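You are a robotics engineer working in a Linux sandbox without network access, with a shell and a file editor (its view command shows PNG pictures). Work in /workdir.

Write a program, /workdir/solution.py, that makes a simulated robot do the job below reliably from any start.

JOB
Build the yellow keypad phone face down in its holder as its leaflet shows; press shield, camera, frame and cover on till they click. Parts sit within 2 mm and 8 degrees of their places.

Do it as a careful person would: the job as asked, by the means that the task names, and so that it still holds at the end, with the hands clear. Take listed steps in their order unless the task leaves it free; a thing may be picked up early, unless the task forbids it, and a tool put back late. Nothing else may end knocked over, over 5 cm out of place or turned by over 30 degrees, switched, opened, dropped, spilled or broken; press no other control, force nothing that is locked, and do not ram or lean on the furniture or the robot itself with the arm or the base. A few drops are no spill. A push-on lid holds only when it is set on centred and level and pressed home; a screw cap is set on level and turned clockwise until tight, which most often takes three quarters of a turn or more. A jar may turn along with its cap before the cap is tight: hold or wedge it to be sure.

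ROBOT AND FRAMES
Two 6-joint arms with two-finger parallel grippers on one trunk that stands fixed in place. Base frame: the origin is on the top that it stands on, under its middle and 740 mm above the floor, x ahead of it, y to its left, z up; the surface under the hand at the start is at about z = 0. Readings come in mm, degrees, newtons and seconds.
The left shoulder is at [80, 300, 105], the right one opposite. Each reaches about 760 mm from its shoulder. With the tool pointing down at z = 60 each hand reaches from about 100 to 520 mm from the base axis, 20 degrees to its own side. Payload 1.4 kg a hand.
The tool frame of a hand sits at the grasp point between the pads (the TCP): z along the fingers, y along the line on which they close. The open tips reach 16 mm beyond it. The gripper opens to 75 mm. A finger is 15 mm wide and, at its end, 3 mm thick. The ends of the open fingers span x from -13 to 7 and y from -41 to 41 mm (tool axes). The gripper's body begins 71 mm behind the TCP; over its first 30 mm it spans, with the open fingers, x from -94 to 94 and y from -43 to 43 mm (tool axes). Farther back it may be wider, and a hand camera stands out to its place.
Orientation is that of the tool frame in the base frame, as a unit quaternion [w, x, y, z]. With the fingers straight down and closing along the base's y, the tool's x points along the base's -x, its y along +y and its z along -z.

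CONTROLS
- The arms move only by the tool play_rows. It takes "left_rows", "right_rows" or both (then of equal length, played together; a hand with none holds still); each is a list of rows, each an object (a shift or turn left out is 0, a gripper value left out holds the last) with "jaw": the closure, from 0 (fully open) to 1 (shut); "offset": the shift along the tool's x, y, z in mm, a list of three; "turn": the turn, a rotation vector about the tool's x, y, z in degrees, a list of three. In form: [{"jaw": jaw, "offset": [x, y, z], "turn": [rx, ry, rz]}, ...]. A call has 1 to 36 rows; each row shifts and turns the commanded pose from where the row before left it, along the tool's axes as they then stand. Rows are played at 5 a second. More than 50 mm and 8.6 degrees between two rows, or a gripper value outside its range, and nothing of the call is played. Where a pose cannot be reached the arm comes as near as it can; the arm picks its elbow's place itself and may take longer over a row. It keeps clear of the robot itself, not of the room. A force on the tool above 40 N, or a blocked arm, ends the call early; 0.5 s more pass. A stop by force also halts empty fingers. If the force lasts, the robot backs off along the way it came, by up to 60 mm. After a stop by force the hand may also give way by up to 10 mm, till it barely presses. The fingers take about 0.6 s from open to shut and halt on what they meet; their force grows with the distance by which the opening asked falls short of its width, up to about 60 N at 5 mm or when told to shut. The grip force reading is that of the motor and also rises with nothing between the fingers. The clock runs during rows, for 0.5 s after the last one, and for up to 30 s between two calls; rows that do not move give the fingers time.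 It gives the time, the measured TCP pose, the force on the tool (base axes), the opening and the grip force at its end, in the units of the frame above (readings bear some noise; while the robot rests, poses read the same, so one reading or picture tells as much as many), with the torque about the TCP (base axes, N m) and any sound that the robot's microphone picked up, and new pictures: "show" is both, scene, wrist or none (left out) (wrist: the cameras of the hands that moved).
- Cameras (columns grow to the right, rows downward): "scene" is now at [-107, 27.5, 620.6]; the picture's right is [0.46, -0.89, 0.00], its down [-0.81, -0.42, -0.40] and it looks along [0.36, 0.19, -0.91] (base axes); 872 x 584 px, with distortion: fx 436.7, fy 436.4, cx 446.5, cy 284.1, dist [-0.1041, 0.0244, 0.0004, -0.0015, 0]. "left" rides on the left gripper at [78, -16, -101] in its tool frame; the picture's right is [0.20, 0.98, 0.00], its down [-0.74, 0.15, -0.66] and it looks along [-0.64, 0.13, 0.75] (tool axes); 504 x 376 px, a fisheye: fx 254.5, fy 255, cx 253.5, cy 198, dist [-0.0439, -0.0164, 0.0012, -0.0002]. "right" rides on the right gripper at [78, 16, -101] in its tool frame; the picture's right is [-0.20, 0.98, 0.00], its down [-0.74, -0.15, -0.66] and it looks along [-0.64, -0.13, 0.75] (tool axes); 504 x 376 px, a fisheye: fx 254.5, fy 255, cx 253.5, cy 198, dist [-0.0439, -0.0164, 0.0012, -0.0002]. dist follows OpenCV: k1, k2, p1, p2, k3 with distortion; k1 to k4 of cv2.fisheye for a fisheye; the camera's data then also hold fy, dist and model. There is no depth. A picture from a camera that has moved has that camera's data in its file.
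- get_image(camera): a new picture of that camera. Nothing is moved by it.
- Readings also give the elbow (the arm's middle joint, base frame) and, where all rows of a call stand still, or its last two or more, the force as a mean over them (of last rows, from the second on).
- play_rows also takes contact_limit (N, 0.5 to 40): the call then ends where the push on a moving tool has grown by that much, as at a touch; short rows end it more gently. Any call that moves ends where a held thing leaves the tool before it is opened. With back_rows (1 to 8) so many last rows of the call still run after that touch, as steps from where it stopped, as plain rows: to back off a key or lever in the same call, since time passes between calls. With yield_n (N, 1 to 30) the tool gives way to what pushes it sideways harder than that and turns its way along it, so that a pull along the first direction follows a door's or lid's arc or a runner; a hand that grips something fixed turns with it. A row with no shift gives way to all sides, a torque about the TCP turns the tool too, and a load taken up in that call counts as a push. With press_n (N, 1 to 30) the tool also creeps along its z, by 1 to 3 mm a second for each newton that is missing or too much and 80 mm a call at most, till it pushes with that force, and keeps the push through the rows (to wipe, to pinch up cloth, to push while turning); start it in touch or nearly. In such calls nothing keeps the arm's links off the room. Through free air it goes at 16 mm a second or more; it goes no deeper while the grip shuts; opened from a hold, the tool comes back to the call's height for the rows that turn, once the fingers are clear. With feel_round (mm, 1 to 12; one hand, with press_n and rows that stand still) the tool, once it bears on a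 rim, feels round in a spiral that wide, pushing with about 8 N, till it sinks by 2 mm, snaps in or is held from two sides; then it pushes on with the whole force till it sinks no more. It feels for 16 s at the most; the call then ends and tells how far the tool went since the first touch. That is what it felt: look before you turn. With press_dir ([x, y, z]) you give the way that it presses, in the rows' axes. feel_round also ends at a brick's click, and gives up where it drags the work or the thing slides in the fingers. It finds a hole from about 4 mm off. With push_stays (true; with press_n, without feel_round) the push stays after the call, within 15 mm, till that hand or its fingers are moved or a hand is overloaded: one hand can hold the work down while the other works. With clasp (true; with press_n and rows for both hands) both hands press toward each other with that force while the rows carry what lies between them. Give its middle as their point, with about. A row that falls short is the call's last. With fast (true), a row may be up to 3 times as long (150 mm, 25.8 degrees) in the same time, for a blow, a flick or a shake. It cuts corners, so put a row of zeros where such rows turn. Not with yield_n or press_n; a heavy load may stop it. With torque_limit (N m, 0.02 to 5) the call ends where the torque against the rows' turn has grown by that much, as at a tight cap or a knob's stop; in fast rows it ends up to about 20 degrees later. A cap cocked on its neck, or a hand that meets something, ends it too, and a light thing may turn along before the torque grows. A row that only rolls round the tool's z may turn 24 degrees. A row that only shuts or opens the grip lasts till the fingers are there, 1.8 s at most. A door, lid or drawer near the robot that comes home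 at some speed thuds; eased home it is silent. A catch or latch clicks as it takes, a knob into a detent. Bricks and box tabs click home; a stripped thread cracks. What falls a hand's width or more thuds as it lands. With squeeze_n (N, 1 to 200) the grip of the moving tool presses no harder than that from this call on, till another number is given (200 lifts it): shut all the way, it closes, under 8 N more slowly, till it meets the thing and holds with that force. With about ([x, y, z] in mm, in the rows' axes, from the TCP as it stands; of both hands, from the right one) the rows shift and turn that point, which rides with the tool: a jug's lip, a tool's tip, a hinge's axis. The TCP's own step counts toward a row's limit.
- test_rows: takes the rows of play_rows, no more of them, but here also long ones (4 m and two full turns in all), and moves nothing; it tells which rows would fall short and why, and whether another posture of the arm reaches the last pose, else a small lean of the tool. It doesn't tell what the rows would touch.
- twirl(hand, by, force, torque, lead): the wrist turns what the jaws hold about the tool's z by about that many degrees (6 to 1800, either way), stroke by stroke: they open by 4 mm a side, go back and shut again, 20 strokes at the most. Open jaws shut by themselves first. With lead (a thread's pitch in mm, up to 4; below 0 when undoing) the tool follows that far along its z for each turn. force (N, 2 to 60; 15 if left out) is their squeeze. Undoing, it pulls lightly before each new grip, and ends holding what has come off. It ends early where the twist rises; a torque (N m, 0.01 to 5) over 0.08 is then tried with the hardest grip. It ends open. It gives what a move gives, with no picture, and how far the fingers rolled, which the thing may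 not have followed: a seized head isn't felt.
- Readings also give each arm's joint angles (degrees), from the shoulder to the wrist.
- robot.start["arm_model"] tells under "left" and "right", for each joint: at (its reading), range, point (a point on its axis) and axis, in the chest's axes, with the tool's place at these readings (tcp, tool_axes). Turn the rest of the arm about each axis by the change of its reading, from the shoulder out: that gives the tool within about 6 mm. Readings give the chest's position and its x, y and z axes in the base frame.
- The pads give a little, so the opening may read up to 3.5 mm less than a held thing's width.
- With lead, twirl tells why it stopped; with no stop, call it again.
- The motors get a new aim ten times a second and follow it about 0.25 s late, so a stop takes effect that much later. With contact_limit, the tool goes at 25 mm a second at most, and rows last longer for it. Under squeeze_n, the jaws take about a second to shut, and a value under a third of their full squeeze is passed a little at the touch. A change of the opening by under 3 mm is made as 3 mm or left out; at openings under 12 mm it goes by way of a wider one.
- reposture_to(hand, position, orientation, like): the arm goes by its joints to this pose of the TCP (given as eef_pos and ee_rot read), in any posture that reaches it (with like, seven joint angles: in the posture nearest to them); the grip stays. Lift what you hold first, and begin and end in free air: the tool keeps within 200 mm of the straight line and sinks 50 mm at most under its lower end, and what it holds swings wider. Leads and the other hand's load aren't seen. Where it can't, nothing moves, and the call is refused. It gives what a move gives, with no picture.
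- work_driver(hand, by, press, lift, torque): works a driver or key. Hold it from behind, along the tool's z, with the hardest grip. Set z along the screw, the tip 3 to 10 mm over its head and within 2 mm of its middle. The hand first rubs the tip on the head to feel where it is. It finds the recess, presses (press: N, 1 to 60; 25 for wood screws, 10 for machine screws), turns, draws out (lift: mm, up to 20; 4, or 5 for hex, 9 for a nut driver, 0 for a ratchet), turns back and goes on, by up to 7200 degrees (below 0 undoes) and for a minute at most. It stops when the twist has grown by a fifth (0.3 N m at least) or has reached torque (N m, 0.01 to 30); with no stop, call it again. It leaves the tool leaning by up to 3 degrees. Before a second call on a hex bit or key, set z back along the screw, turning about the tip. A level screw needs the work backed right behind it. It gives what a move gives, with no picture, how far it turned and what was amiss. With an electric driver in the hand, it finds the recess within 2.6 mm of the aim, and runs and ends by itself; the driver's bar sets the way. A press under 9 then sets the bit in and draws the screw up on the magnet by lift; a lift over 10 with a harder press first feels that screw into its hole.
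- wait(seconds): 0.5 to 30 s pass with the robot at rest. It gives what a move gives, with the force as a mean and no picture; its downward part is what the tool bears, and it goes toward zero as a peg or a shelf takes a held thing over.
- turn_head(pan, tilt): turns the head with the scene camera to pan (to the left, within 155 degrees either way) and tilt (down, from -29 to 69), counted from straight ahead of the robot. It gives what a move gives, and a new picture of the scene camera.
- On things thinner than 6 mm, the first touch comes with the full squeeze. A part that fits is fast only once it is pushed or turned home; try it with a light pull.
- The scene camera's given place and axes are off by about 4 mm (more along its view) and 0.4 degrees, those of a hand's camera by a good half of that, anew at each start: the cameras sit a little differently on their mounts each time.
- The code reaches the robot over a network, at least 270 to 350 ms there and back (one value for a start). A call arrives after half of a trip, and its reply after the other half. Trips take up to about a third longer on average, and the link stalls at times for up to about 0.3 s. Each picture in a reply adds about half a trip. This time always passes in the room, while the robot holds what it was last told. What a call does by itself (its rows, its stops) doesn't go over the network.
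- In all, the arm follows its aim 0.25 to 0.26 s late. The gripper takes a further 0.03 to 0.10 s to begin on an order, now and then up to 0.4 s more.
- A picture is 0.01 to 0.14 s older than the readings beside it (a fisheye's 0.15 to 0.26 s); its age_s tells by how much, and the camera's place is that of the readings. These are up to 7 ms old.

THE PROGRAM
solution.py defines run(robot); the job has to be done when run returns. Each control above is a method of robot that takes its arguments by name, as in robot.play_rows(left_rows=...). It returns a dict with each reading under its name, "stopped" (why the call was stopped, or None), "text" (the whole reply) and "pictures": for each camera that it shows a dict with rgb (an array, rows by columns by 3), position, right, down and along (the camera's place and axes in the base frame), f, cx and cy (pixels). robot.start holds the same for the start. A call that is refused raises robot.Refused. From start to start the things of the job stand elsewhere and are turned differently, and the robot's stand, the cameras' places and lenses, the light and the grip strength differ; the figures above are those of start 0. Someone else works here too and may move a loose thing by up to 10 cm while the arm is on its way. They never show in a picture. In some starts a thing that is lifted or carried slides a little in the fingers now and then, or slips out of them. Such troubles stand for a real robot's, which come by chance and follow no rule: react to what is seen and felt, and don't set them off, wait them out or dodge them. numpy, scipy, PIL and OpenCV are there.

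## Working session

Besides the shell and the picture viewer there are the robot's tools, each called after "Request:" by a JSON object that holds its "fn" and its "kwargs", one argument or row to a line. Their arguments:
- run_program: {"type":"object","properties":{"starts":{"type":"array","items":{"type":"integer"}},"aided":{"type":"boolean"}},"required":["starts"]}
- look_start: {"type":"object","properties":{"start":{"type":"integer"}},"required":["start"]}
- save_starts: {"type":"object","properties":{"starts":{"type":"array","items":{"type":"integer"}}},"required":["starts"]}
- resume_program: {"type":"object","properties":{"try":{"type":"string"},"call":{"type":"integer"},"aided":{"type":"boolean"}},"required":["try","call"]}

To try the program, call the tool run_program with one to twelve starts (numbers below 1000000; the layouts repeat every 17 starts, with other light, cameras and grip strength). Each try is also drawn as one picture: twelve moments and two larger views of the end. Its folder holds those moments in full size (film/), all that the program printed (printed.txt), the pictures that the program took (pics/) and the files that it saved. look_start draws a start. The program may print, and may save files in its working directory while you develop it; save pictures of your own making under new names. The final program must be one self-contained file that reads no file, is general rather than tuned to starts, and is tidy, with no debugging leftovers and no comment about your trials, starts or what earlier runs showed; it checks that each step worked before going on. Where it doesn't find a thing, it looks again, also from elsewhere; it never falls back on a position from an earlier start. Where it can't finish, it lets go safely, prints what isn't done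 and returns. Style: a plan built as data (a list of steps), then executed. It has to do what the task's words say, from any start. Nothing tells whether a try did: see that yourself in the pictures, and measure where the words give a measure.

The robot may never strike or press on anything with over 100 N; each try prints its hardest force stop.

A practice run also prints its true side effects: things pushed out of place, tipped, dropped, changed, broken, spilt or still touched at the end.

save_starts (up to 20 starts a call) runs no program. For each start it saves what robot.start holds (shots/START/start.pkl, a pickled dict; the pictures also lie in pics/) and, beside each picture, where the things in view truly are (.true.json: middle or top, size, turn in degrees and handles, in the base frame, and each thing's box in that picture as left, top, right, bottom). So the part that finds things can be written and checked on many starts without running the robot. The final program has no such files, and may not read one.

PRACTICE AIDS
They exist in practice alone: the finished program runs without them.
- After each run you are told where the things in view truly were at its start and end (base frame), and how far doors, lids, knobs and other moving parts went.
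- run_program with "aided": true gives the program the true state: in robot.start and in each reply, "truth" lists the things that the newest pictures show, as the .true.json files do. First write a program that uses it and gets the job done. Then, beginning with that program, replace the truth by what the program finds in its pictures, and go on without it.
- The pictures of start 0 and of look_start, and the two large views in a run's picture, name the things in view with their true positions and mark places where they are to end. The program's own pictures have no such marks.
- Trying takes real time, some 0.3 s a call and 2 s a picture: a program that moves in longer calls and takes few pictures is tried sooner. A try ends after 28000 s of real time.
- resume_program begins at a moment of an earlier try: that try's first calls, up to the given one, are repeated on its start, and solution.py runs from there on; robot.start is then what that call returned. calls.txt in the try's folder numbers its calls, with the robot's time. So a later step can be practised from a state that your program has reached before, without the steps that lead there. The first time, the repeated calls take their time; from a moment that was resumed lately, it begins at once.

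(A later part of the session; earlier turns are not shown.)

```bash
cd /workdir/dev; cat src/l_parts.py
```

```text
# ---------------------------------------------------------------- handling parts


def nearest_seat(world, name):
    part = PARTS[name]
    return flat(*part.seat, np.round(yaw_of(world.pose(name, part.host)) / part.same) * part.same)


def lie_of(world, name):
    """How a part lies in the frame of its seat."""
    return inv(nearest_seat(world, name)) @ world.pose(name, PARTS[name].host)


def pick(bench, move):
    """Takes a part by its sides and lifts it."""
    world, hand, name, grasp, part = bench.world, move.hand, move.name, move.grasp, PARTS[move.name]
    axis, planned = grasp.kind[0], world.places[name]
    width, window = part.size[axis], (part.tips[1] - part.tips[0]) / 2

    def goal():
        return world.pose(name) @ grasp.hold

    relief, sweep = Relief(world), finger_sweep(width - 6, grasp.opening + 6)
    hover = 6.5 - min(0.0, *(relief.gaps(goal() @ pose((x, 0, 0)), sweep).min() for x in (-3, 3)))
    bench.travel(hand, goal(), hover + 19, opening=grasp.opening)
    if not bench.look(hand, name, slack=doubt_of(4, 4, 0.3, 0.3, 0.3, 5)):
        raise Gone(f"the {name} is not where it was")
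    if np.linalg.norm((world.places[name] - planned)[:2, 3]) > 4:
        raise Trouble(f"the {name} has shifted")
    hand.drive(hand.stance(goal()) + hand.shoulder(hover), look=True)
    for _ in range(4):
        if not bench.look(hand, name):
            raise Gone(f"the {name} is not where it was")
        if hand.trim(goal(), (grasp.opening - width) / 8, 2.0):
            break
    on_floor = grasp.clearance < 2.5 and world.parents[name] != part.host
    if on_floor:
        hand.sink(hand.place[2, 3] - goal()[2, 3] + grasp.clearance + 1, look=True)
        bench.look(hand, name)
        bench.feel(hand, name, raised(grasp.hold, -grasp.clearance), 2.5)
    if not on_floor or grasp.clearance > window + 0.1 or abs(hand.place[2, 3] - goal()[2, 3] + grasp.clearance) > 1:
        too_high = 0
        for attempt in itertools.count():
            slack = window + 0.08 * max(attempt - 3, 0)
            if hand.trim(goal(), 0.9 + 0.05 * attempt, 1.0 + 0.1 * attempt, (-slack, slack)):
                break
            seen = bench.look(hand, name)
            too_high = too_high + 1 if hand.place[2, 3] > goal()[2, 3] + slack + 0.3 else 0
            blocked = too_high > 3 or attempt and hand.place[2, 3] > goal()[2, 3] + 6
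            if not seen or blocked or attempt > 10 or tilt_of(inv(goal()) @ hand.place) > 6:
                raise Missed(f"the fingers do not get round the {name}")
    say('  pick err', err(hand, goal()))
    hand.grip(0, part.squeeze)
    if not grasp.least < hand.width < width + 1.5:
        raise Missed(f"the fingers did not close on the {name}")
    order = [0, 1, 2, 3, 4, 5] if axis else [1, 0, 2, 4, 3, 5]
    world.hand_to(name, hand.side)
    world.loosen(name, doubt_of(*np.array([0.3, 3, 0.2, 3, 0.7, 5])[order]))
    world.measure(hand.side, name, inv(grasp.hold), np.array([99, 0.1, 99, 0.3, 99, 0.3])[order])
    hand.holding = name
    hand.drive(hand.over(hand.angles, 25), [hand.angles + hand.shoulder(8)], look=True)
    if hand.width < width - 3.5:
        raise Missed(f"the {name} did not come up with the fingers")
    bench.look(hand, name)
    say('  in hand', step_of(inv(grasp.hold) @ world.pose(hand.side, name)), hand.width)


def insert(bench, move):
    """Lines the held part up over its seat by sight, sets it down there and lets go."""
    world, hand, name, part, seat = bench.world, move.hand, move.name, PARTS[move.name], move.berth.place

    def goal(rise=0.0):
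        return raised(world.pose(part.host) @ seat @ world.pose(hand.side, name), rise)

    for rise in (22, 34):
        bench.travel(hand, goal(), rise)
        if bench.look(hand, part.host, name, slack=SHIFTED):
            break
    else:
        raise Trouble(f"the {name} and the {part.host} are not both to be seen")
    say('  in hand', step_of(inv(move.grasp.hold) @ world.pose(hand.side, name)), hand.width)
    hand.drive(hand.stance(goal(part.depth)) + hand.shoulder(12), look=True)
    bench.look(hand, part.host, name)
    hand.drive(hand.stance(goal(part.depth)) + hand.shoulder(6), look=True)
    for jitter in ((0, 0), (0, 0), (0.5, 0), (-0.5, 0), None):
        for attempt in range(8):
            bench.look(hand, part.host)
            within = part.play * (0.45 + 0.04 * attempt)
            if hand.trim(pose((*(jitter or (0, 0)), 0)) @ goal(part.depth), within, np.degrees(2 * within / max(part.size[:2]))):
                break
        say('  lined', step_of(inv(seat) @ world.pose(name, part.host)), attempt)
        hand.sink(hand.place[2, 3] - goal()[2, 3], look=True)
        bench.look(hand, part.host, name)
        lie = inv(seat) @ world.pose(name, part.host)
        ray = lie[:3, 3] - (inv(seat) @ world.pose(hand.camera, part.host))[:3, 3]
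        offset = lie[:2, 3] + ray[:2] / ray[2] * (np.clip(lie[2, 3], 0, part.depth + part.proud) - lie[2, 3])
        floor = (world.pose(part.host) @ seat)[2, 3] + max(1.0, -np.mean(part.tips))
        low = lie[2, 3] < 0.7 * part.depth + part.proud or hand.place[2, 3] < floor
        say('  down ', step_of(lie), offset, low, hand.reply[hand.side + '_contact_force'], true(name))
        if jitter is None or low and np.abs(offset).max() < part.play + 0.15:
            break
        hand.rise(7, look=True)
    release(bench, move, min(max(12.2, part.size[move.grasp.kind[0]] + 4.5), part.room))


def lay_down(bench, move):
    """Sets the held part down on a rack."""
    world, hand, name, berth = bench.world, move.hand, move.name, move.berth

    def goal():
        return world.pose(berth.host) @ berth.place @ landing(name, move.grasp.hold, berth.tip) @ world.pose(hand.side, name)

    bench.travel(hand, goal(), 22)
    bench.look(hand, berth.host, name)
    hand.drive(hand.stance(goal()) + hand.shoulder(8), look=True)
    for _ in range(3):
        bench.look(hand, berth.host)
        if hand.trim(goal(), 0.7, 3):
            break
    hand.sink(hand.place[2, 3] - goal()[2, 3])
    release(bench, move, max(14, PARTS[name].size[move.grasp.kind[0]] + 8))
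    world.put(name, berth.host, berth.place, doubt_of(1.5, 1.5, 0.15, 0.3, 0.3, 4))


def release(bench, move, opening):
    """Takes the strain off the hand, lets go of the held part and draws the fingers up clear of it."""
    hand = move.hand
    hand.play([hand.ease()] * 2)
    hand.grip(opening)
    bench.world.hand_to(move.name, move.berth.host)
    hand.holding = None
    hand.rise(16, pace=0.2)


def misfit(world, name, proud):
    """How far a part is from lying flat in its seat, as a multiple of what pictures may be wrong by."""
    part, lie = PARTS[name], lie_of(world, name)
    top = carry(lie, (0, 0, part.size[2]))
    rise = top[2] - part.size[2] - proud + np.abs(lie[2, :2]) @ np.maximum(np.divide(part.size[:2], 2) - 4, 0)
    return max(rise, 1.25 * (np.abs(top[:2]).max() - part.play)) / (0.48 + 0.012 * radius_of(name) + 0.6 * bool(part.proud))


def pin(world, name, proud=0.0):
    """Takes a part to lie flat in its seat, as near to where it was seen as its play allows."""
    part, lie = PARTS[name], lie_of(world, name)
    x, y = np.clip(carry(lie, (0, 0, part.size[2]))[:2], -part.play, part.play)
    twist = np.degrees(2 * part.play / max(part.size[:2]))
    place = nearest_seat(world, name) @ flat(x, y, proud, np.clip(yaw_of(lie), -twist, twist))
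    world.put(name, part.host, place, doubt_of(0.3, 0.3, 0.03, 0.02, 0.02, twist / 2))


def inspect(bench, names, clicked, allowed):
    """Looks at parts in the phone from three sides, and returns those whose misfit is more than allowed."""
    world, proud = bench.world, {name: PARTS[name].proud * (name not in clicked) for name in names}
    for name in names:
        tilt = np.degrees(1.2 / np.array(PARTS[name].size[1::-1]))
        world.put(name, PARTS[name].host, raised(nearest_seat(world, name), proud[name]), doubt_of(1, 1, 1, *tilt, 2 * tilt.min()))
    world.loosen("shell", doubt_of(0.4, 0.4, 0, 0, 0, 0.3))
    middle = np.mean([world.pose(name)[:3, 3] for name in names], axis=0)
    hand, views, bad = bench.hover(middle, CLEAR - middle[2]), Counter(), []
    for _ in bench.circle(hand):
        views.update(name for name, found in bench.sight(hand, names, SHIFTED).items() if found.taken)
    for name in names:
        say('RESULT', name, step_of(lie_of(world, name)), 'misfit', misfit(world, name, proud[name]), views[name], true(name))
        if views[name] < 2 or misfit(world, name, proud[name]) > allowed:
            bad.append(name)
        else:
            pin(world, name, proud[name])
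    return bad


def press(bench, name, spot, clicked):
    """Presses on a spot of a part with the shut fingers, harder and harder, until `clicked()` holds."""
    hand, stand = bench.fingertip(name, spot)
    bench.touch(hand, name, stand)
    for force in (8, 14, 20, 26, 32):
        if not clicked():
            hand.play([hand.leaning(np.array([0, 0, -force]))] * 4, pace=0.3)
            say('  press', force, err(hand, bench.world.pose(name) @ stand), hand.reply[hand.side + '_contact_force'], sounds(hand.reply))
    hand.play([hand.ease()] * 2, pace=0.3)
    hand.rise(16, pace=0.3)
```

```bash
cd /workdir/dev; cat src/g_hand.py src/m_job.py
```

```text
# ---------------------------------------------------------------- the hands

DRAG = np.array([0.37, 0.09, 0.48, 0.42, 0.48, 0.46])   # friction: how far each joint trails its command
REACH_DRAG = 0.0021                                     # and the shoulder farther, for each mm that the hand reaches out
SAG = np.array([0, 0.08, 0.13, 0, 0, 0])                # how far each joint hangs under its command
STIFFNESS = np.radians([80, 80, 80, 20, 20, 20])        # N m for a degree
# Errors of an arm's readings: joint offsets, joint gains per 100 degrees, the foot's pose, and what those leave over.
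OFFSET, GAIN, FOOT, LOOSE = slice(0, 6), slice(6, 12), slice(12, 18), slice(18, 24)
LOOSE_DOUBT = np.array([0.5, 0.5, 0.45, 0.15, 0.15, 0.12]) ** 2
ARM_DOUBT = np.diag(np.r_[np.array([0.4, 0.4, 0.5, 2.2, 1.8, 2.2] + [0.5] * 6 + [15, 15, 15, 0.2, 0.3, 0.2]) ** 2, LOOSE_DOUBT])
OPEN = 75.0
WRIST = (44, 0, 258)        # in the hand's frame
SHOULDER, ROLL, FINE_JOINTS = np.eye(6)[1], np.eye(6)[5], [1, 3, 4, 5]


class Trouble(Exception):
    """Something did not go as it should, and may be tried again."""


class Gone(Trouble):
    """A part is not where the map has it."""


class Missed(Trouble):
    """A grasp did not take."""


class Stuck(Exception):
    """A step cannot be done."""


class Hand:
    """One arm with its gripper and camera. Goals are true poses, as far as the map knows them."""

    def __init__(self, robot, world, side):
        self.robot, self.world, self.side, self.camera = robot, world, side, side + " camera"
        self.chain = Chain(robot.start, side)
        self.angles, self.extra_drag = self.chain.rest, np.zeros(6)
        self.foot, self.holding, self.clicks = self.chain.points[0, :2], None, 0
        self.anchor(self.angles - SAG)
        self.slot = world.reserve(side, ARM_DOUBT)
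        world.arms[side] = self
        world.state[self.slot][[OFFSET.start + 1, FOOT.start + 4]] = 0.7, -0.9
        world.measure(None, side, self.chain.home, (1.5, 1.5, 2.5, 50, 50, 50))
        mount = inv(self.chain.home) @ Picture(robot.start["pictures"][side], self.camera).read
        world.put(self.camera, side, mount, doubt_of(1.6, 1.6, 2.2, 0.2, 0.2, 0.2))
        world.put(side + " fingers", side, np.eye(4), np.zeros((6, 6)))
        self.note(robot.start)

    def true_pose(self, angles=None):
        """The hand's pose at these readings, and how it depends on the arm's errors."""
        angles = self.angles if angles is None else angles
        errors, travel = self.world.state[self.slot], (angles - self.chain.rest) / 100
        angles = angles + errors[OFFSET] + errors[GAIN] * travel
        foot = pose(self.chain.points[0])
        place = foot @ nudge(errors[FOOT]) @ inv(foot) @ self.chain.hand(angles) @ nudge(errors[LOOSE])
        slope = self.chain.jacobian(angles)
        return place, np.hstack([slope, slope * travel, adjoint(inv(place) @ foot), np.eye(6)])

    @property
    def place(self):
        return self.true_pose()[0]

    def readings_for(self, goal):
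        """The joint readings at which the hand truly has this pose, or None."""
        angles = self.chain.solve(goal)
        for _ in range(3):
            if angles is not None:
                angles = self.chain.solve(goal @ inv(self.true_pose(angles)[0]) @ self.chain.hand(angles), angles)
        return angles

    def reaches(self, goal):
        return self.chain.room(self.readings_for(goal)) > 2.5

    def permits(self, goal):
        """Whether the robot lets the hand come down to this pose without meeting itself."""
        angles = self.readings_for(goal)
        rows = copy.copy(self).rows([self.over(angles, max(0.0, 110 - goal[2, 3])), angles], pace=4)
        return "every row is in reach" in self.robot.test_rows(**{self.side + "_rows": rows})["text"]

    def bearing(self, point):
        return np.degrees(np.arctan2(point[1] - self.foot[1], point[0] - self.foot[0]))

    def distance(self, point):
        return np.linalg.norm(point[:2] - self.foot)

    def note(self, reply):
        """Takes in the readings; the position, which is given more finely, refines the angles."""
        angles = np.array(reply[self.side + "_joint angles"])[self.chain.joints]
        miss = carry(HAND @ inv(self.chain.hand(angles)), reply[self.side + "_eef_pos"])
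        angles = angles + np.linalg.pinv(self.chain.jacobian(angles, inv(HAND))[:3]) @ miss
        share = 0.7 * np.exp(-np.linalg.norm(angles - self.angles) / 60) if (angles != self.angles).any() else 1.0
        self.world.fade(np.arange(len(self.world.state))[self.slot][LOOSE], share, LOOSE_DOUBT)
        self.reply, self.angles, self.width = reply, angles, reply[self.side + "_width"]
        self.clicks += "snap" in reply.get("text", "")

    def anchor(self, aim):
        """Takes the robot's command to stand at these joint angles."""
        self.aim, self.command = aim, self.chain.hand(aim) @ inv(HAND)

    def drag(self, angles):
        return DRAG + SHOULDER * REACH_DRAG * self.distance(carry(self.chain.hand(angles), (0, 0, 130))) + self.extra_drag

    def stretch(self, place):
        """What it costs that the arm is nearly straight with the hand in this pose: it then moves less finely."""
        wrist = carry(place, WRIST)
        span = np.hypot(self.distance(wrist) - 20, wrist[2] - self.chain.points[1, 2])
        return np.interp(span, (428, 445, 465, 483, 497, 516), (0, 3, 13, 32, 70, 200))

    def rows(self, aims, pace):
        """Rows that take the command through these joint angles, with the height changing evenly."""
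        rows = []
        for aim in aims:
            start, end = self.chain.hand(self.aim), self.chain.hand(aim)
            way = [self.chain.hand(self.aim + share * (aim - self.aim)) for share in np.linspace(0, 1, 5)]
            legs = 4 * np.array([step_of(inv(one) @ other) for one, other in zip(way, way[1:])])
            count = int(max(np.linalg.norm(legs[:, :3], axis=1).max() / 38, np.linalg.norm(legs[:, 3:], axis=1).max() / 7,
                            np.abs(aim - self.aim).max() / 9) / pace) + 1
            for share in np.arange(1, count + 1) / count:
                there = self.chain.hand(self.aim + share * (aim - self.aim))
                there[2, 3] = start[2, 3] + share * (end[2, 3] - start[2, 3])
                step = step_of(inv(self.command) @ there @ inv(HAND))
                offset, spin = step[:3].round(1), step[3:].round(2)
                rows.append({"offset": offset.tolist(), "turn": spin.tolist()})
                self.command = self.command @ nudge(np.r_[offset, spin])
            self.aim = aim
        return rows

    def take_up(self, unplayed):
        """Works out where the command stands after a call that fell short."""
        if self.reply["stopped"]:
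            return self.anchor(self.angles)
        for row in reversed(unplayed):
            self.command = self.command @ inv(nudge(np.r_[row["offset"], row["turn"]]))
        aim = self.chain.solve(self.command @ HAND, self.angles)
        self.aim = self.angles if aim is None else aim

    def play(self, aims, pace=1.0, opening=None, look=False, **options):
        rows = self.rows(aims, pace)
        if opening is not None:
            rows[0]["jaw"] = float(np.clip(1 - opening / OPEN, 0, 1))
        for first in range(0, len(rows), 36):
            show = {"show": "wrist"} if look and first + 36 >= len(rows) else {}
            self.note(self.robot.play_rows(**{self.side + "_rows": rows[first:first + 36]}, **show, **options))
            if self.reply["stopped"] or "out of reach" in self.reply["text"]:
                self.take_up(rows[first + 36:])
                raise Trouble(f"the {self.side} arm stopped short: {self.reply['stopped'] or 'out of reach'}")

    def drive(self, angles, by_way_of=(), **options):
        """Takes the joints to these readings: each is led by its friction's lag, then left at ease."""
        way = angles - (by_way_of[-1] if len(by_way_of) else self.angles)
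        far, moving = np.abs(way) > 1.0, np.abs(way) > 0.03
        edge = angles - SAG + np.sign(way) * self.drag(angles) * moving
        lead_in = [edge - way * min(0.5, 2.0 / np.abs(way).max())] if np.abs(way).max() > 2.5 else []
        self.play([stop - SAG for stop in by_way_of] + lead_in + [edge] * 3 + [angles - SAG], **options)
        miss = (self.angles - angles) * (np.abs(way) > 2.5 if len(by_way_of) else moving)
        near_miss = np.clip(miss, -0.5, 0.5)
        self.anchor(self.aim + np.where(far, 0.5 * np.clip(miss, -3, 3), 0.4 * near_miss))
        self.extra_drag = np.where(far, 0.7 * self.extra_drag, np.clip(self.extra_drag - 0.25 * near_miss * np.sign(way), -0.15, 0.2))

    def slopes(self, angles=None):
        """The hand's pose, and how its x, y, z and yaw in the base frame change with each joint."""
        place, slope = self.true_pose(angles)
        return place, np.vstack([place[:3, :3] @ slope[:3, OFFSET], place[2, :3] @ slope[3:, OFFSET]])

    def shoulder(self, rise, angles=None):
        """The change of the readings by which the shoulder alone raises the hand by so much."""
        return SHOULDER * rise / self.slopes(angles)[1][2, 1]

    def over(self, angles, rise):
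        """The readings at which the hand stands higher by so much: straight up, or else by the shoulder alone."""
        straight = self.readings_for(raised(self.true_pose(angles)[0], rise))
        return straight if self.chain.room(straight) > 2.5 else angles + self.shoulder(rise, angles)

    def stance(self, goal):
        angles = self.readings_for(goal)
        if self.chain.room(angles) < 1.0:
            raise Trouble(f"the {self.side} hand cannot get there")
        return angles

    def rise(self, height, **options):
        self.drive(self.angles + self.shoulder(height), **options)

    def sink(self, depth, **options):
        """Lowers the hand gently by so much, to bear with about 3 N on what it meets there."""
        self.play([self.angles - SAG + self.shoulder(-depth) + SHOULDER * (self.drag(self.angles) + 0.5)] * 4, pace=0.16, **options)

    def trim(self, goal, within, yaw_within, heights=(-np.inf, np.inf)):
        """Nudges shoulder and wrist toward the goal, unless the hand is near enough. Tells whether it was.

        While the hand is within `heights` of the goal, only the place counts where the shoulder would set it down.
        """
        angles = self.angles.copy()
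        for _ in range(3):
            place, slope = self.slopes(angles)
            error = np.r_[goal[:3, 3] - place[:3, 3], rotvec(goal[:3, :3] @ place[:3, :3].T)[2]]
            angles[FINE_JOINTS] += np.linalg.solve(slope[:, FINE_JOINTS], error)
        change = angles - self.angles
        shifts = np.linalg.norm(slope[:2], axis=0) * np.abs(change)
        level = heights[0] <= self.place[2, 3] - goal[2, 3] <= heights[1]
        wanted = np.array([False, not level, False, shifts[3] > within, shifts[4] > within, abs(change[5]) > yaw_within])
        if wanted.any():
            self.drive(self.angles + change * wanted, look=True)
        return not wanted.any()

    def ease(self):
        """The command that takes the strain off the hand and leaves it where it is."""
        return self.angles - SAG + SHOULDER * 0.3

    def leaning(self, force):
        """The command with which the hand, where it stands, pushes with this force."""
        torques = self.slopes()[1][:3].T @ force * 180 / np.pi / 1000
        return self.angles - SAG + torques / STIFFNESS + SHOULDER * self.drag(self.angles)

    def grip(self, opening, squeeze=200, look=False):
        """Opens or shuts the fingers and waits for them."""
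        rows = [{"jaw": float(np.clip(1 - opening / OPEN, 0, 1))}, {}]
        for _ in range(3):
            self.note(self.robot.play_rows(**{self.side + "_rows": rows}, squeeze_n=squeeze, **{"show": "wrist"} if look else {}))
            if abs(self.width - opening) < 3 or self.reply[self.side + "_grasp_force"] > min(squeeze, 20) / 2:
                break

    def picture(self):
        """The picture of the last reply, or else a new one, with the gripper marked as hidden."""
        reply = self.reply if self.side in (self.reply.get("pictures") or {}) else self.robot.get_image(camera=self.side)
        picture = Picture(reply["pictures"][self.side], self.camera)
        hand = self.world.pose(self.side, self.camera)
        picture.hidden |= picture.outline(carry(hand, PALM))
        picture.fingers = np.zeros_like(picture.hidden)
        for side in (-1, 1):
            sections = [np.c_[finger_section(z, self.width, side), np.full(4, z)] for z in FINGER_SECTIONS[:, 0]]
            for pair in zip(sections, sections[1:]):
                picture.fingers |= picture.outline(carry(hand, np.vstack(pair)))
        return picture
# ---------------------------------------------------------------- the job

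PLAN = [
    ("survey",), ("take_stock",), ("gauge_fingers",),
    ("fit", "shell"),
    ("fit", "earpiece"), ("fit", "keypad"), ("fit", "display"), ("check", "shell", "earpiece", "keypad", "display"),
    ("fit", "board"),
    ("fit", "camera"), ("press", "camera"), ("fit", "shield"), ("press", "shield"),
    ("fit", "motor"), ("fit", "lamp"),
    ("fit", "sim"), ("fit", "speaker"), ("check", "motor", "lamp", "sim", "speaker"),
    ("fit", "frame"), ("press", "frame", "motor", "lamp", "sim", "speaker"),
    ("fit", "battery"),
    ("fit", "cover"), ("press", "cover"), ("check", "shell"),
]


class Job:
    """The steps of the plan. Each returns once it has worked, and raises Stuck if it cannot be done."""

    def __init__(self, robot):
        self.bench = Bench(robot)
        self.world, self.finder = self.bench.world, Finder(self.bench)
        self.move = self.origin = None          # the move that is under way, and the place where it began
        self.clicked, self.clicks_before, self.insertions = set(), {}, Counter()

    def survey(self):
        """Learns how the hands' cameras sit, and finds holder and racks with the head's camera."""
        bench, world = self.bench, self.world
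        for hand in bench.hands:
            observe_fingers(world, hand)
            bench.park(hand)
            for opening in (45, 18):
                hand.grip(opening, look=True)
                observe_fingers(world, hand)
        for pan, tilt in ((0, 62), (25, 60), (-25, 60), (0, 48)):
            picture = Picture(bench.robot.turn_head(pan=pan, tilt=tilt)["pictures"]["scene"], "scene")
            world.put("scene", None, picture.read, doubt_of(4, 4, 5, 0.4, 0.4, 0.4))
            if all([name in world.places or self.spot_fixture(picture, name) for name in FIXTURES]):
                return
        raise Stuck("the holder and both racks are not to be seen")

    def spot_fixture(self, picture, name):
        world, doubt = self.world, doubt_of(10, 10, 0.2, 0.05, 0.05, 3)
        stock = [part for part in PARTS if PARTS[part].rack == name]
        world.put(name, None, flat(340, 0, 0, -90), doubt)
        for part in stock:
            world.put(part, name, flat(*PARTS[part].slot, RACK_TOP), doubt_of(0.4, 0.4, 0.1, 0.2, 0.2, 0.7))
        for _, thing in search(picture, Shape(assemble(world, name)), world.pose(name, "scene"), 460, range(-40, 41, 4), 3.0):
            place = world.pose("scene") @ thing
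            world.put(name, None, flat(*place[:2, 3], 0, yaw_of(place)), doubt)
            found = observe(world, picture, name, None)
            if found.taken and found.likeness > SURE:
                return True
        for thing in stock + [name]:
            world.forget(thing)
        return False

    def take_stock(self):
        """Looks over the racks, and takes the parts that are not in their slots off the map."""
        bench, world = self.bench, self.world
        for rack, spots in RACK_HALVES.items():
            likeness = dict.fromkeys(world.children(rack), 0.0)
            for spot in spots:
                view = bench.view(bench.hover(carry(world.pose(rack), spot), HIGH))
                for name in likeness:
                    likeness[name] = max(likeness[name], observe(world, view, name, None).likeness)
            say('stock', {name: round(value, 2) for name, value in likeness.items()})
            for name in likeness:
                if likeness[name] < 0.35:
                    world.forget(name)

    def gauge_fingers(self):
        """Each hand touches some flat tops within its reach, to learn where its fingers end."""
        bench = self.bench
        for hand in sorted(bench.hands, key=lambda hand: hand is not bench.active):
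            for name, spot in (("battery", (0, 0, 5.3)), ("holder", (0, 0, 22)), ("board", (0, 10, 1.3))):
                try:
                    stand = bench.fingertip(name, spot, [hand])[1] if name in self.world.places else None
                    if stand is not None and tilt_of(stand) < 12:
                        bench.touch(hand, name, stand)
                        bench.feel(hand, name, stand, 1.6)
                        hand.rise(16)
                except Trouble:
                    self.recover()

    def fit(self, name):
        """Puts a part in its seat from wherever it lies, and goes on until it is seen to sit well."""
        misses = Counter()
        for _ in range(14):
            try:
                posture = self.finder.find(name)
                if self.at_seat(posture) and not inspect(self.bench, [name], self.clicked, self.allowed(name)):
                    return
                self.shift(posture, misses)
            except Trouble as trouble:
                self.recover(trouble)
        raise Stuck(f"the {name} does not go into its seat")

    def allowed(self, name):
        """The misfit that passes: a part that looks a shade off each time that it is put in does sit well."""
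        return min(1 + 0.25 * max(self.insertions[name] - 1, 0), 1.75)

    def at_seat(self, posture):
        part = PARTS[posture]
        if part.host not in self.world.places:
            return False
        lie = step_of(lie_of(self.world, posture))
        return self.world.parents[posture] == part.host or np.abs(lie[:3]).max() < 3 and np.abs(lie[3:]).max() < 10

    def shift(self, posture, misses, final=True):
        """Takes a part a move nearer to its seat, or just to a rack, unless a neighbour has to be moved out of the way first."""
        bench, planner = self.bench, Planner(self.bench, posture, misses)
        move = planner.plan(final)
        if move is None or move.cost > 2 * EASY:
            move = planner.clearing(move) or move
        if move is None:
            self.finder.lose(posture)
            raise Trouble(f"no hand can take the {posture}")
        say(move.hand.side, move.name, 'kind', move.grasp.kind, 'hold', step_of(move.grasp.hold), 'open', move.grasp.opening, 'clear', move.grasp.clearance, 'to', move.berth.host, step_of(move.berth.place), 'tip', move.berth.tip, 'cost', move.cost)
        self.move, self.origin = move, Berth("holder", self.world.pose(move.name, "holder"))
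        self.clicks_before[move.name] = self.clicks()
        try:
            pick(bench, move)
        except Missed:
            misses[move.grasp.kind] += 1
            raise
        if move.berth.seat:
            insert(bench, move)
            self.insertions[move.name] += 1
        else:
            lay_down(bench, move)
            if not PARTS[move.name].host or tilt_of(landing(move.name, move.grasp.hold, 0)) > 6:
                self.finder.lose(move.name, close_by=True)

    def check(self, *names):
        """Looks over parts again before they are covered, and puts right those that have been disturbed."""
        for name in inspect(self.bench, names, self.clicked, 1.5):
            self.fit(name)

    def clicks(self):
        return sum(hand.clicks for hand in self.bench.hands)

    def press(self, name, *beneath):
        """Presses a part till it clicks. One that does not is taken out, what is beneath it checked, and put in again."""
        def clicked():
            return self.clicks() > self.clicks_before.setdefault(name, self.clicks())

        for _ in range(4):
            try:
                for spot in PARTS[name].spots * 2:
                    if not clicked():
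                        press(self.bench, name, spot, clicked)
                say('PRESSED', name, clicked())
                if not clicked():
                    self.shift(name, Counter(), final=not beneath)
                    if beneath:
                        self.check(*beneath)
            except Trouble as trouble:
                self.recover(trouble)
            if clicked() and name in self.world.places:
                self.clicked.add(name)
                return pin(self.world, name)
            self.fit(name)
        raise Stuck(f"the {name} does not click")

    def recover(self, trouble=None):
        """Gets the hand empty and clear of the work, and the map right about what it held."""
        say('TROUBLE', trouble)
        if isinstance(trouble, (Gone, Missed)):
            self.finder.lose(self.move.name, close_by=isinstance(trouble, Missed) and not self.move.hand.holding)
            self.move.hand.holding = None
        for _ in range(3):
            with contextlib.suppress(Trouble):
                return self.bench.active and self.free(self.bench.active)

    def free(self, hand):
        hand.play([hand.ease()] * 3, pace=0.5)
        if hand.holding and hand.width > PARTS[hand.holding].size[self.move.grasp.kind[0]] - 3.5:
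            self.put_aside()
        elif hand.holding:
            self.finder.lose(hand.holding)
            hand.holding = None
        if hand.width > 1.5 and hand.reply[hand.side + "_grasp_force"] > 5:
            hand.grip(max(12.2, hand.width + 4.5))
        if hand.place[2, 3] < CLEAR - 5:
            hand.drive(hand.over(hand.angles, CLEAR - hand.place[2, 3]), [hand.angles + hand.shoulder(8)], pace=0.5)

    def put_aside(self):
        """Lays the held part down on a rack, or else where it came from, so that it can be taken anew."""
        bench, move = self.bench, self.move
        hand, planner = move.hand, Planner(bench, move.name)
        hold = landing(move.name, move.grasp.hold, 0) @ move.grasp.hold
        berths = sorted(planner.stages(), key=lambda berth: berth.cost + planner.awkwardness(hand, planner.place_of(berth) @ hold))
        berth = next((berth for berth in berths if bench.reaches(hand, planner.place_of(berth) @ hold)), self.origin)
        self.world.put(move.name, hand.side, inv(move.grasp.hold), SHIFTED)
        lay_down(bench, Move(move.name, hand, move.grasp, berth))
        self.finder.lose(move.name, close_by=True)

    def withdraw(self):
        """Leaves the hands empty and clear of the work."""
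        self.recover()
        with contextlib.suppress(Trouble):
            self.bench.make_way(None)


def run(robot):
    job = Job(robot)
    for index, (step, *arguments) in enumerate(PLAN):
        say('=====', step, *arguments)
        try:
            getattr(job, step)(*arguments)
        except (Stuck, Trouble, robot.Refused) as trouble:
            print(f"Stopped: {trouble}. Not done:", ", ".join(" ".join(step) for step in PLAN[index:]))
            break
    job.withdraw()
```

```bash
cd /workdir/dev; cat src/j_find.py src/k_moves.py
```

```text
# ---------------------------------------------------------------- finding a part that may lie anywhere

LOW = 48.0                      # height of the finger ends over a part for a close look
SURE, LIKELY = 0.45, 0.25       # how well a picture shows a part, where 1 is perfectly
FAR = 545.0                     # the leaflet stands beyond this
ASKANCE = (75, -75)             # rolls of the wrist for looking behind things
LEANS = [(np.cos(angle), np.sin(angle), 0) for angle in np.radians(np.arange(0, 360, 60))]


@dataclass
class Lead:
    promise: float
    posture: str            # the part's name, with the way that it lies unless that is the right way up
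    place: np.ndarray
    roll: float = 0.0       # of the wrist when it was seen


def postures_of(name):
    return [posture for posture in (name, name + SIDE, name + OVER) if posture in PARTS]


def leans(posture, place):
    return np.radians(tilt_of(place)) * radius_of(posture) > 1.7


def loose_doubt(posture, place):
    """Pictures hardly tell the tilt of a small or plain thing: it is taken to lie level unless it is seen to lean."""
    tilt = 8 if radius_of(posture) > 12 and PARTS[posture].host else 4 if leans(posture, place) else 0.7
    return doubt_of(4, 4, 6, tilt, tilt, 10)


def promise(posture, found):
    """How surely a fit shows a part. On its side or upside down, it shows little but its outline and colour."""
    bare = 0.75 * found.outline * min(1.0, found.seen / 0.6)
    likeness = found.likeness if PARTS[posture].host else max(found.likeness, bare) - 0.08
    return likeness * found.tone * np.clip(found.match / 0.4, 0, 1)


def resting_places(relief, eye, posture, place):
    """A pose, and the one on the same line of sight at which the part lies on top of something else."""
    top, points = carry(place, (0, 0, PARTS[posture].size[2])), underside(posture) / 3
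    for rise in np.arange(40 - place[2, 3], 3, -1):
        nearer = pose((eye - top) * rise / (eye - top)[2]) @ place
        if np.median(relief.gaps(nearer, points)) < 0.5:
            return [place, nearer]
    return [place]


def sightings(world, view, postures, plane, reach, leaning):
    """Leads to where a view shows a part on or over a level plane, within reach of its origin; the best first."""
    backdrops = {fixture: (Shape(assemble(world, fixture)), inv(view.place) @ world.pose(fixture)) for fixture in FIXTURES}
    pixel, relief, leads = np.linalg.norm((view.place - plane)[:3, 3]) / view.focal[0], Relief(world), []
    for posture in postures:
        shape, radius = Shape(LOOKS[posture]), radius_of(posture)
        cell = max(0.8 * pixel, radius / 16)
        yaws = np.arange(0, PARTS[posture].same, min(30, np.degrees(2.5 * cell / radius)))
        places = [place for _, thing in search(view, shape, inv(view.place) @ plane, reach, yaws, cell, count=3)
                  for place in resting_places(relief, view.place[:3, 3], posture, view.place @ thing)]
        propped = []
        for axis in LEANS if leaning and not posture.endswith(SIDE) else []:
            half = np.abs(np.cross(axis, (0, 0, 1))) @ PARTS[posture].size / 2
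            rise = min(0.45 * half, 14)
            lean = pose(rotation=turn(axis, np.degrees(np.arcsin(rise / half))))
            propped += search(view, shape, inv(view.place) @ raised(plane, rise), reach, yaws, cell, count=2, lean=lean)
        for place in places + [view.place @ thing for _, thing in sorted(propped, key=lambda pair: -pair[0])[:4]]:
            backdrop = backdrops.get(fixture_at(world, place, radius + 5))
            thing, doubt = inv(view.place) @ place, loose_doubt(posture, place)
            rough = fit(view, shape, thing, doubt, 1.5 * cell, backdrop=backdrop, rounds=6)
            fine = fit(view, shape, thing, doubt, max(0.7 * pixel, radius / 50), rough.place, backdrop=backdrop, rounds=6)
            leads.append(Lead(promise(posture, fine) - 0.04 * leans(posture, place), posture, view.place @ fine.place))
    return sorted(leads, key=lambda lead: -lead.promise)


def triangulate(world, views, lead):
    """A lead as several views bear it out, worked out on a map of its own."""
    sketch, posture = Map(), lead.posture
    for name in LOOKS:
        if name in world.places:
            sketch.put(name, world.parents[name], world.places[name], np.zeros((6, 6)))
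    parent = fixture_at(world, lead.place, radius_of(posture) + 5)
    sketch.put(posture, parent, inv(world.pose(parent)) @ lead.place, np.eye(6))
    for _ in range(2):
        sketch.reserve(posture, loose_doubt(posture, lead.place))
        promises = []
        for view in views:
            sketch.put(view.camera, None, view.place, doubt_of(0.3, 0.3, 0.3, 0.08, 0.08, 0.08))
            found = observe(sketch, view, posture, None, least=0.25)
            promises.append(promise(posture, found) * found.taken)
    place = sketch.pose(posture)
    return Lead(np.sort(promises)[-2:].mean() - oddness(Relief(world), posture, place), posture, place)


def oddness(relief, posture, place):
    """What speaks against a pose: that the part would be sunk in something, afloat, or leaning on nothing."""
    points = underside(posture, 1.5)
    gaps, upper = relief.gaps(place, points), points @ place[2, :3] > 0
    propped = 0.04 + 0.08 * (gaps[upper].min() > 2) if leans(posture, place) else 0
    return propped + np.interp(-np.median(gaps), (2, 5), (0, 0.4)) + np.interp(gaps.min(), (3, 8), (0, 0.1))


def weigh_up(world, views, name, lead):
    """The lead that several views bear out best, of those near a given one."""
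    bottom = max(carry(lead.place, underside(lead.posture))[:, 2].min(), 0)
    near = sightings(world, views[0], postures_of(name), flat(*lead.place[:2, 3], bottom), 14 + radius_of(name) / 4, True)
    kinds = {(other.posture, leans(other.posture, other.place)): other for other in reversed(near)}
    rivals = near[:3] + [other for other in kinds.values() if other.promise > near[0].promise - 0.2]
    leads = [triangulate(world, views, one) for one in {id(one): one for one in [lead] + rivals}.values()]
    return max(leads, key=lambda one: one.promise)


def right_way(views, name, lead):
    """A lead, turned over if the marks of the part's top are not on the face where it has them."""
    if name + OVER not in PARTS:
        return lead
    standing = lead.posture == name + SIDE
    other = lead.posture if standing else name if lead.posture == name + OVER else name + OVER
    shapes = Shape(LOOKS[lead.posture]), Shape(moved(LOOKS[other], 0, 0, 0, 180 * standing))
    votes = np.array([preference(view, shapes, inv(view.place) @ lead.place) for view in views])
    say('  way', lead.posture, votes[:, 0].sum() / votes[:, 1].sum(), votes[:, 0] / (votes[:, 1] + 1e-6), votes[:, 1])
    if votes[:, 0].sum() > 0:
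        return lead
    return Lead(lead.promise, other, lead.place @ flat(0, 0, 0, 180 * standing))


def settle(world, name):
    """Takes in that a part rests on what is under it, and that it lies level unless it is propped up."""
    relief, place, points = Relief(world, name), world.pose(name), underside(name, 1.5)
    level = not leans(name, place)
    place, tilt = (flat(*place[:3, 3], yaw_of(place)), 0.3) if level else (place, 99)
    gaps = relief.gaps(place, points)
    gaps = gaps[np.abs(gaps) < 3.5]
    rest = raised(place, -np.percentile(gaps, 25 if level else 0)) if len(gaps) else place
    world.measure(None, name, rest, (99, 99, (0.3 if level else 1.0) if len(gaps) else 99, tilt, tilt, 99))


class Finder:
    """Searches the table with the hands' cameras for parts that are not on the map."""

    def __init__(self, bench):
        self.bench, self.world = bench, bench.world
        self.leads, self.hints, self.round = {name: [] for name in PARTS if PARTS[name].host}, {}, None

    def lose(self, posture, close_by=False):
        """Takes a part off the map, with all that lies in it, and keeps in mind where it was."""
        for child in self.world.children(posture):
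            self.lose(child)
        name = next(name for name in self.leads if posture in postures_of(name))
        place = self.world.pose(posture)
        self.hints[name], self.leads[name] = place[:2, 3], [Lead(1.0, posture, place)] * close_by
        self.world.forget(posture)

    def posture(self, name):
        return next((posture for posture in postures_of(name) if posture in self.world.places), None)

    def find(self, name):
        """Makes sure that a part is on the map, and returns the name under which it is there."""
        if not self.posture(name) and not any(self.tour(name, *tour) for tour in self.tours(name)):
            raise Stuck(f"the {name} is nowhere to be seen")
        return self.posture(name)

    def raster(self, xs, ys):
        middle = self.world.pose("holder")[1, 3]
        return [(x, middle + y) for column, y in enumerate(ys) for x in xs[::-1 if column % 2 else 1]]

    def usual_round(self):
        """The places about the holder, going on from the one that was looked at last."""
        self.round = self.round or deque(self.raster((160, 310, 460), (30, -120, -270, 180)))
        for _ in range(len(self.round)):
            self.round.rotate(-1)
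            yield self.round[-1]

    def tours(self, name):
        """Places to look at, and rolls of the wrist: where the part was last, round that, and then all over the table."""
        if name in self.hints:
            hint = self.hints.pop(name)
            yield [hint], [0]
            yield [hint + offset for offset in ((-60, -60), (60, -60), (60, 60), (-60, 60))], [0]
            yield [hint], ASKANCE
        yield self.usual_round(), [0]
        yield [carry(self.world.pose(rack), spot)[:2] for rack, spots in RACK_HALVES.items() for spot in spots], ASKANCE
        yield self.raster((150, 240, 380, 460), (-45, -195, -320, 105, 255, 405)), [0]
        yield self.usual_round(), ASKANCE

    def tour(self, name, spots, rolls):
        if self.follow(name, SURE):
            return True
        for x, y in spots:
            for roll in rolls:
                self.scout(name, np.array((np.clip(x, 150, 460), y, 0)), roll)
                if self.follow(name, SURE):
                    return True
        return self.follow(name, LIKELY)

    def scout(self, wanted, spot, roll):
        """Looks at a place from high up, and notes leads to all parts that are missing."""
        try:
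            view = self.bench.view(self.bench.hover(spot, HIGH, roll))
        except Trouble:
            return
        holder, planes = self.world.pose("holder"), [(flat(*spot[:2], 2), 110)]
        if np.abs(holder[:2, 3] - spot[:2]).max() < 130:
            planes.append((raised(holder, -Relief(self.world).gaps(holder, underside("shell")).mean()), 70))
        for name, leads in self.leads.items():
            for plane, reach in planes if not self.posture(name) else []:
                found = sightings(self.world, view, postures_of(name) if name == wanted else [name], plane, reach, name == wanted)
                leads += [replace(lead, roll=roll) for lead in found if lead.promise > LIKELY and lead.place[0, 3] < FAR]
                say(' scout', np.array(spot), roll, name, [(l.posture[-4:], round(float(l.promise), 2), l.place[:3, 3].round().tolist()) for l in found[:2]])

    def follow(self, name, least):
        """Goes after the best few leads of at least this promise. Tells whether one led to the part."""
        for _ in range(3):
            lead = max(self.leads[name], key=lambda lead: lead.promise, default=None)
            if lead is None or lead.promise < least:
                break
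            self.leads[name] = [other for other in self.leads[name] if np.linalg.norm((other.place - lead.place)[:2, 3]) > 15]
            if self.confirm(name, lead):
                return True
        return False

    def confirm(self, name, lead):
        """Looks at a lead from three sides, high up and then close by, and puts the part on the map if it is there."""
        bench, world, least, roll = self.bench, self.world, LIKELY + 0.05, lead.roll
        for close in (False, True) if lead.promise < 1 else [True]:
            point = lead.place[:3, 3]
            try:
                hand = bench.hover(point, LOW if close else HIGH - point[2], roll)
            except Trouble:
                return False
            views = [bench.view(hand) for _ in bench.circle(hand)]
            lead = weigh_up(world, views, name, lead)
            say(' confirm', lead.posture, lead.promise, step_of(lead.place), tilt_of(lead.place), len(views), true(name))
            if lead.promise < least or not -8 < lead.place[2, 3] < 50:
                return False
            least = LIKELY if lead.promise > SURE + 0.1 else SURE
        lead = right_way(views, name, lead)
        world.put(lead.posture, hand.camera, inv(views[-1].place) @ lead.place, doubt_of(0.7, 0.7, 1.5, 2, 2, 2))
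        world.hand_to(lead.posture, fixture_at(world, lead.place, radius_of(name) + 5))
        settle(world, lead.posture)
        say(' FOUND', lead.posture, world.parents[lead.posture], step_of(world.pose(lead.posture)), true(name))
        return True
# ---------------------------------------------------------------- planning how to move a part

MOST_ROLL = 125.0
EASY = 30.0         # the cost up to which a move is not worth bettering
HOP = 12.0          # the cost of setting a part down on its way
# Points of the gripper's body and of the fingers' upper edges, in the hand's frame.
BODY = np.array([(x, y, 89.0) for x in (-94, -70, 60, 77, 94) for y in np.linspace(-35, 35, 5)]
                + [(x, y, z) for x, z in ((41.5, 44), (47, 51), (52, 58), (52, 74)) for y in (-30, -20, -10, 10, 20, 30)])


@dataclass
class Berth:
    """A place where a part can be set down: its seat, or somewhere to take hold of it anew."""
    host: str
    place: np.ndarray
    seat: bool = False
    tip: float = 0.0        # by how much the part is tipped over as it is set down
    cost: float = 0.0


@dataclass
class Grasp:
    hold: np.ndarray        # the hand's pose in the part's frame
    kind: tuple             # the axis along which the fingers close, which way round the hand is, and how it leans
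    opening: float
    least: float            # the least opening at which the shut fingers hold the part soundly
    clearance: float        # how far the hand could go down from there
    final: bool             # whether it will do for seating or tipping the part
    cost: float


@dataclass
class Move:
    name: str
    hand: Hand
    grasp: Grasp
    berth: Berth
    cost: float = 0.0


def hold_for(part, axis, yaw, pitch, shift, tips):
    """The hand's pose in a part's frame, with the pads' touching patch at `shift` from the middle of its sides."""
    lean = np.radians(abs(pitch))
    patch = min(5.5, 0.5 * min(part.size[2] - tips, 3.0) / max(np.tan(lean), 1e-3))
    middle = flat(0, 0, tips + patch * np.sin(lean), yaw - 90 * axis) @ hand_pose((shift, 0, 0), 0, pitch)
    return middle @ pose((6.4 - patch if pitch >= 0 else patch - 4.6, 0, 0))


def landing(name, hold, tip):
    """How a held part leans as it is set down on a rack: tipped on purpose, or else so far that the hand need not lean."""
    pitch = np.degrees(np.arcsin(hold[2, 0]))
    if tip:
        lean = turn("x" if name.endswith(SIDE) else hold[:3, 1], -tip)
    else:
        lean = turn(hold[:3, 1], pitch - np.clip(pitch, -5, 30))
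    return pose((0, 0, -(underside(name) @ lean[2]).min() - min(0.0, lean[2, 2]) * PARTS[name].size[2]), lean)


@functools.cache
def finger_sweep(width, opening):
    """Points of the space through which the fingers shut from an opening to a width, in the hand's frame."""
    points = []
    for height in (0, 1.5, 3, 5, 8, 12, 18, 26, 36):
        (near, _), _, (far, outer), _ = finger_section(height, opening, 1)
        x, y = np.meshgrid(*(np.linspace(a, b, 2 + int((b - a) / 2)) for a, b in ((near, far), (width / 2 + 1, outer))))
        points += [np.c_[x.ravel(), side * y.ravel(), np.full(x.size, height)] for side in (-1, 1)]
    return np.vstack(points)


class Planner:
    """Chooses the hand, the grasp and the place to go to for a part that is on the map."""

    def __init__(self, bench, name, misses=None, without=None):
        self.bench, self.world, self.name, self.part, self.misses = bench, bench.world, name, PARTS[name], misses or Counter()
        self.relief = Relief(bench.world, name, without)
        corners = np.vstack([carry(self.world.pose(fixture), np.pad(LOOKS[fixture][0][0], ((0, 0), (0, 1)))) for fixture in FIXTURES])
        self.span = corners[:, 1].min(), corners[:, 1].max()

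    def plan(self, final=True):
        """A move straight to a goal if that is easy, or else to a place from which it is; None if there is none."""
        source = self.world.pose(self.name)
        direct = self.best(source, self.goals(self.spaces())) if final else None
        if direct and direct.cost < EASY * (1 if self.part.host else 3):
            return direct
        return min(filter(None, (direct, self.best(source, self.stages()))), key=lambda move: move.cost, default=None)

    def clearing(self, move):
        """A move that takes away a neighbour which makes this move hard or rules it out, or None."""
        here = self.world.pose(self.name)[:3, 3]
        for name in PARTS:
            if name != self.name and self.world.parents.get(name, "holder") in (None, BIG, SMALL):
                if np.linalg.norm(self.world.pose(name)[:3, 3] - here) < radius_of(name) + radius_of(self.name) + 12:
                    freed, planner = Planner(self.bench, self.name, self.misses, name).plan(), Planner(self.bench, name)
                    if freed and (move is None or freed.cost < move.cost - 25):
                        berths = [berth for berth in planner.stages() if np.linalg.norm(self.place_of(berth)[:3, 3] - here) > 45]
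                        return planner.best(self.world.pose(name), berths)
        return None

    def goals(self, spaces):
        """The part's seats; or, if it is not the right way up, free places where it is tipped one face further."""
        part = self.part
        if part.host:
            return [Berth(part.host, flat(*part.seat, spin), True) for spin in range(0, 360, part.same)]
        balance = np.degrees(np.arctan2(min(part.size[:2]), part.size[2]))
        tips = [45] if self.name.endswith(SIDE) else [tip for tip in range(95, 60, -5) if tip > balance + 5]
        return [Berth(space.host, space.place, tip=tip, cost=1.5 * (tips[0] - tip)) for space in spaces for tip in tips]

    def spaces(self):
        """Free places on the racks."""
        part, small, berths = self.part, radius_of(self.name) < 35, []
        for other in filter(lambda other: other.rack, PARTS.values()):
            spare = min(np.subtract(other.size, part.size)[:2])
            if other.rack == BIG or small and (other is part or spare > (10 if part.tips[0] >= 0 else -4)):
                spot = (*other.slot, 6 if small and other.rack == BIG else RACK_TOP)
                berths += [Berth(other.rack, flat(*spot, yaw)) for yaw in range(0, 360, 45 if small and other.size[0] > 30 else 180)]
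        return [berth for berth in berths if self.relief.gaps(self.place_of(berth), underside(self.name, -3)).min() > -1.5]

    def stages(self):
        """Free places on the racks, each with the cost of going on from there to a goal."""
        berths = self.spaces()
        for berth in berths:
            onward = self.best(self.place_of(berth), self.goals([berth]), easy=True)
            berth.cost = HOP + (onward.cost if onward else 200)
        return berths

    def place_of(self, berth):
        return self.world.pose(berth.host) @ berth.place

    def grasps(self, source, easy):
        """The grasps whose fingers keep clear of everything round a part that lies in this pose."""
        part, missed = self.part, 0 if easy else min(sum(self.misses.values()), 2)
        tips, give = np.mean(part.tips) - 0.5 * missed * (part.tips[1] < 0), min(part.give + 0.3 * missed, 3.5)
        pitches = range(0, 26, 5) if easy and part.host else range(-45, 61, 5)
        for axis in range(2 if part.size[1] < OPEN - 8 else 1):
            width, scale = part.size[axis], max(1.0, part.size[1 - axis] / 20)
            sweeps = [(width + margin, finger_sweep(width, width + margin)) for margin in (12, 6, 3.5)]
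            rank = part.grips.find("xy"[axis])
            for yaw, pitch, shift in itertools.product((90, 270), pitches, (0,) if easy else (0, 2, -2, 4, -4)):
                hold = hold_for(part, axis, yaw, pitch, shift * scale, tips)
                for tight, (opening, sweep) in enumerate(sweeps):
                    clearance = self.relief.gaps(source @ hold, sweep).min()
                    lift = max(0.0, 0.3 - clearance)
                    if tips + lift < max(part.size[2] - 0.7, 0.45):
                        plain = abs(shift * scale) <= 2 and tips + lift < part.tips[1] + 0.3 and abs(pitch) <= 35
                        kind = axis, yaw, int(pitch / 25)
                        cost = (abs(pitch) + 3 * (pitch < 0) + 8 * max(rank, 0) + 3 * abs(shift) + 6 * tight + 10 * lift
                                + 20 * self.misses[kind] * (not easy))
                        final = rank >= 0 and (plain or not part.host)
                        yield Grasp(raised(hold, lift), kind, opening, width - give, clearance + lift, final, cost)
                    if lift == 0:
                        break

    def awkwardness(self, hand, place):
        """What a pose of the hand costs: for the wrist's roll, the arm's reach, and the gripper low over unknown ground."""
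        roll = abs(wrap(yaw_of(place) - hand.bearing(place[:3, 3])))
        if roll > MOST_ROLL or self.relief.gaps(place, BODY).min() < 3:
            return np.inf
        x, y, z = carry(place, [(-90, 0, 100), (90, 0, 95), (52, 0, 58)]).T
        outside = np.max([0 * y, self.span[0] - y, y - self.span[1], (x - FAR + 35) * (z < 60)], axis=0)
        risk = (outside[:2] * np.interp(z[:2], (60, 100), (0.7, 0.25))).max() + min(outside[2], 50) * np.interp(z[2], (10, 45), (1.5, 0))
        return 0.02 * roll + 0.01 * hand.distance(place[:3, 3]) + hand.stretch(place) + risk

    def best(self, source, berths, easy=False):
        """The cheapest move from a pose to one of some berths. With `easy`, only the plainest grasps are tried."""
        targets, options = [self.place_of(berth) for berth in berths], []
        seat, tips = any(berth.seat for berth in berths), {berth.tip for berth in berths}
        for grasp in self.grasps(source, easy):
            holds = {tip: grasp.hold if seat else landing(self.name, grasp.hold, tip) @ grasp.hold for tip in tips}
            holds = {tip: hold for tip, hold in holds.items() if hold[2, 2] > 0.5 and (grasp.final or not (seat or tip))}
            for hand in self.bench.hands if holds else []:
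                cost = grasp.cost + self.awkwardness(hand, source @ grasp.hold)
                options += [(cost + berth.cost, grasp, hand, berth, target @ holds[berth.tip])
                            for berth, target in zip(berths, targets) if berth.tip in holds and cost < np.inf]
        best, reaches = None, {}
        for cost, grasp, hand, berth, end in sorted(options, key=lambda option: option[0]):
            if best and cost >= best.cost:
                break
            key, width = (id(grasp), hand), self.part.size[grasp.kind[0]]
            cost += self.awkwardness(hand, end) if reaches.get(key, True) else np.inf
            if cost < (best.cost if best else np.inf):
                reaches[key] = key in reaches or self.bench.reaches(hand, source @ grasp.hold)
                room = seat or self.relief.gaps(end, finger_sweep(width, width + 8)).min() > -1.0
                if reaches[key] and room and self.bench.reaches(hand, end):
                    best = Move(self.name, hand, grasp, berth, cost)
        return best
```

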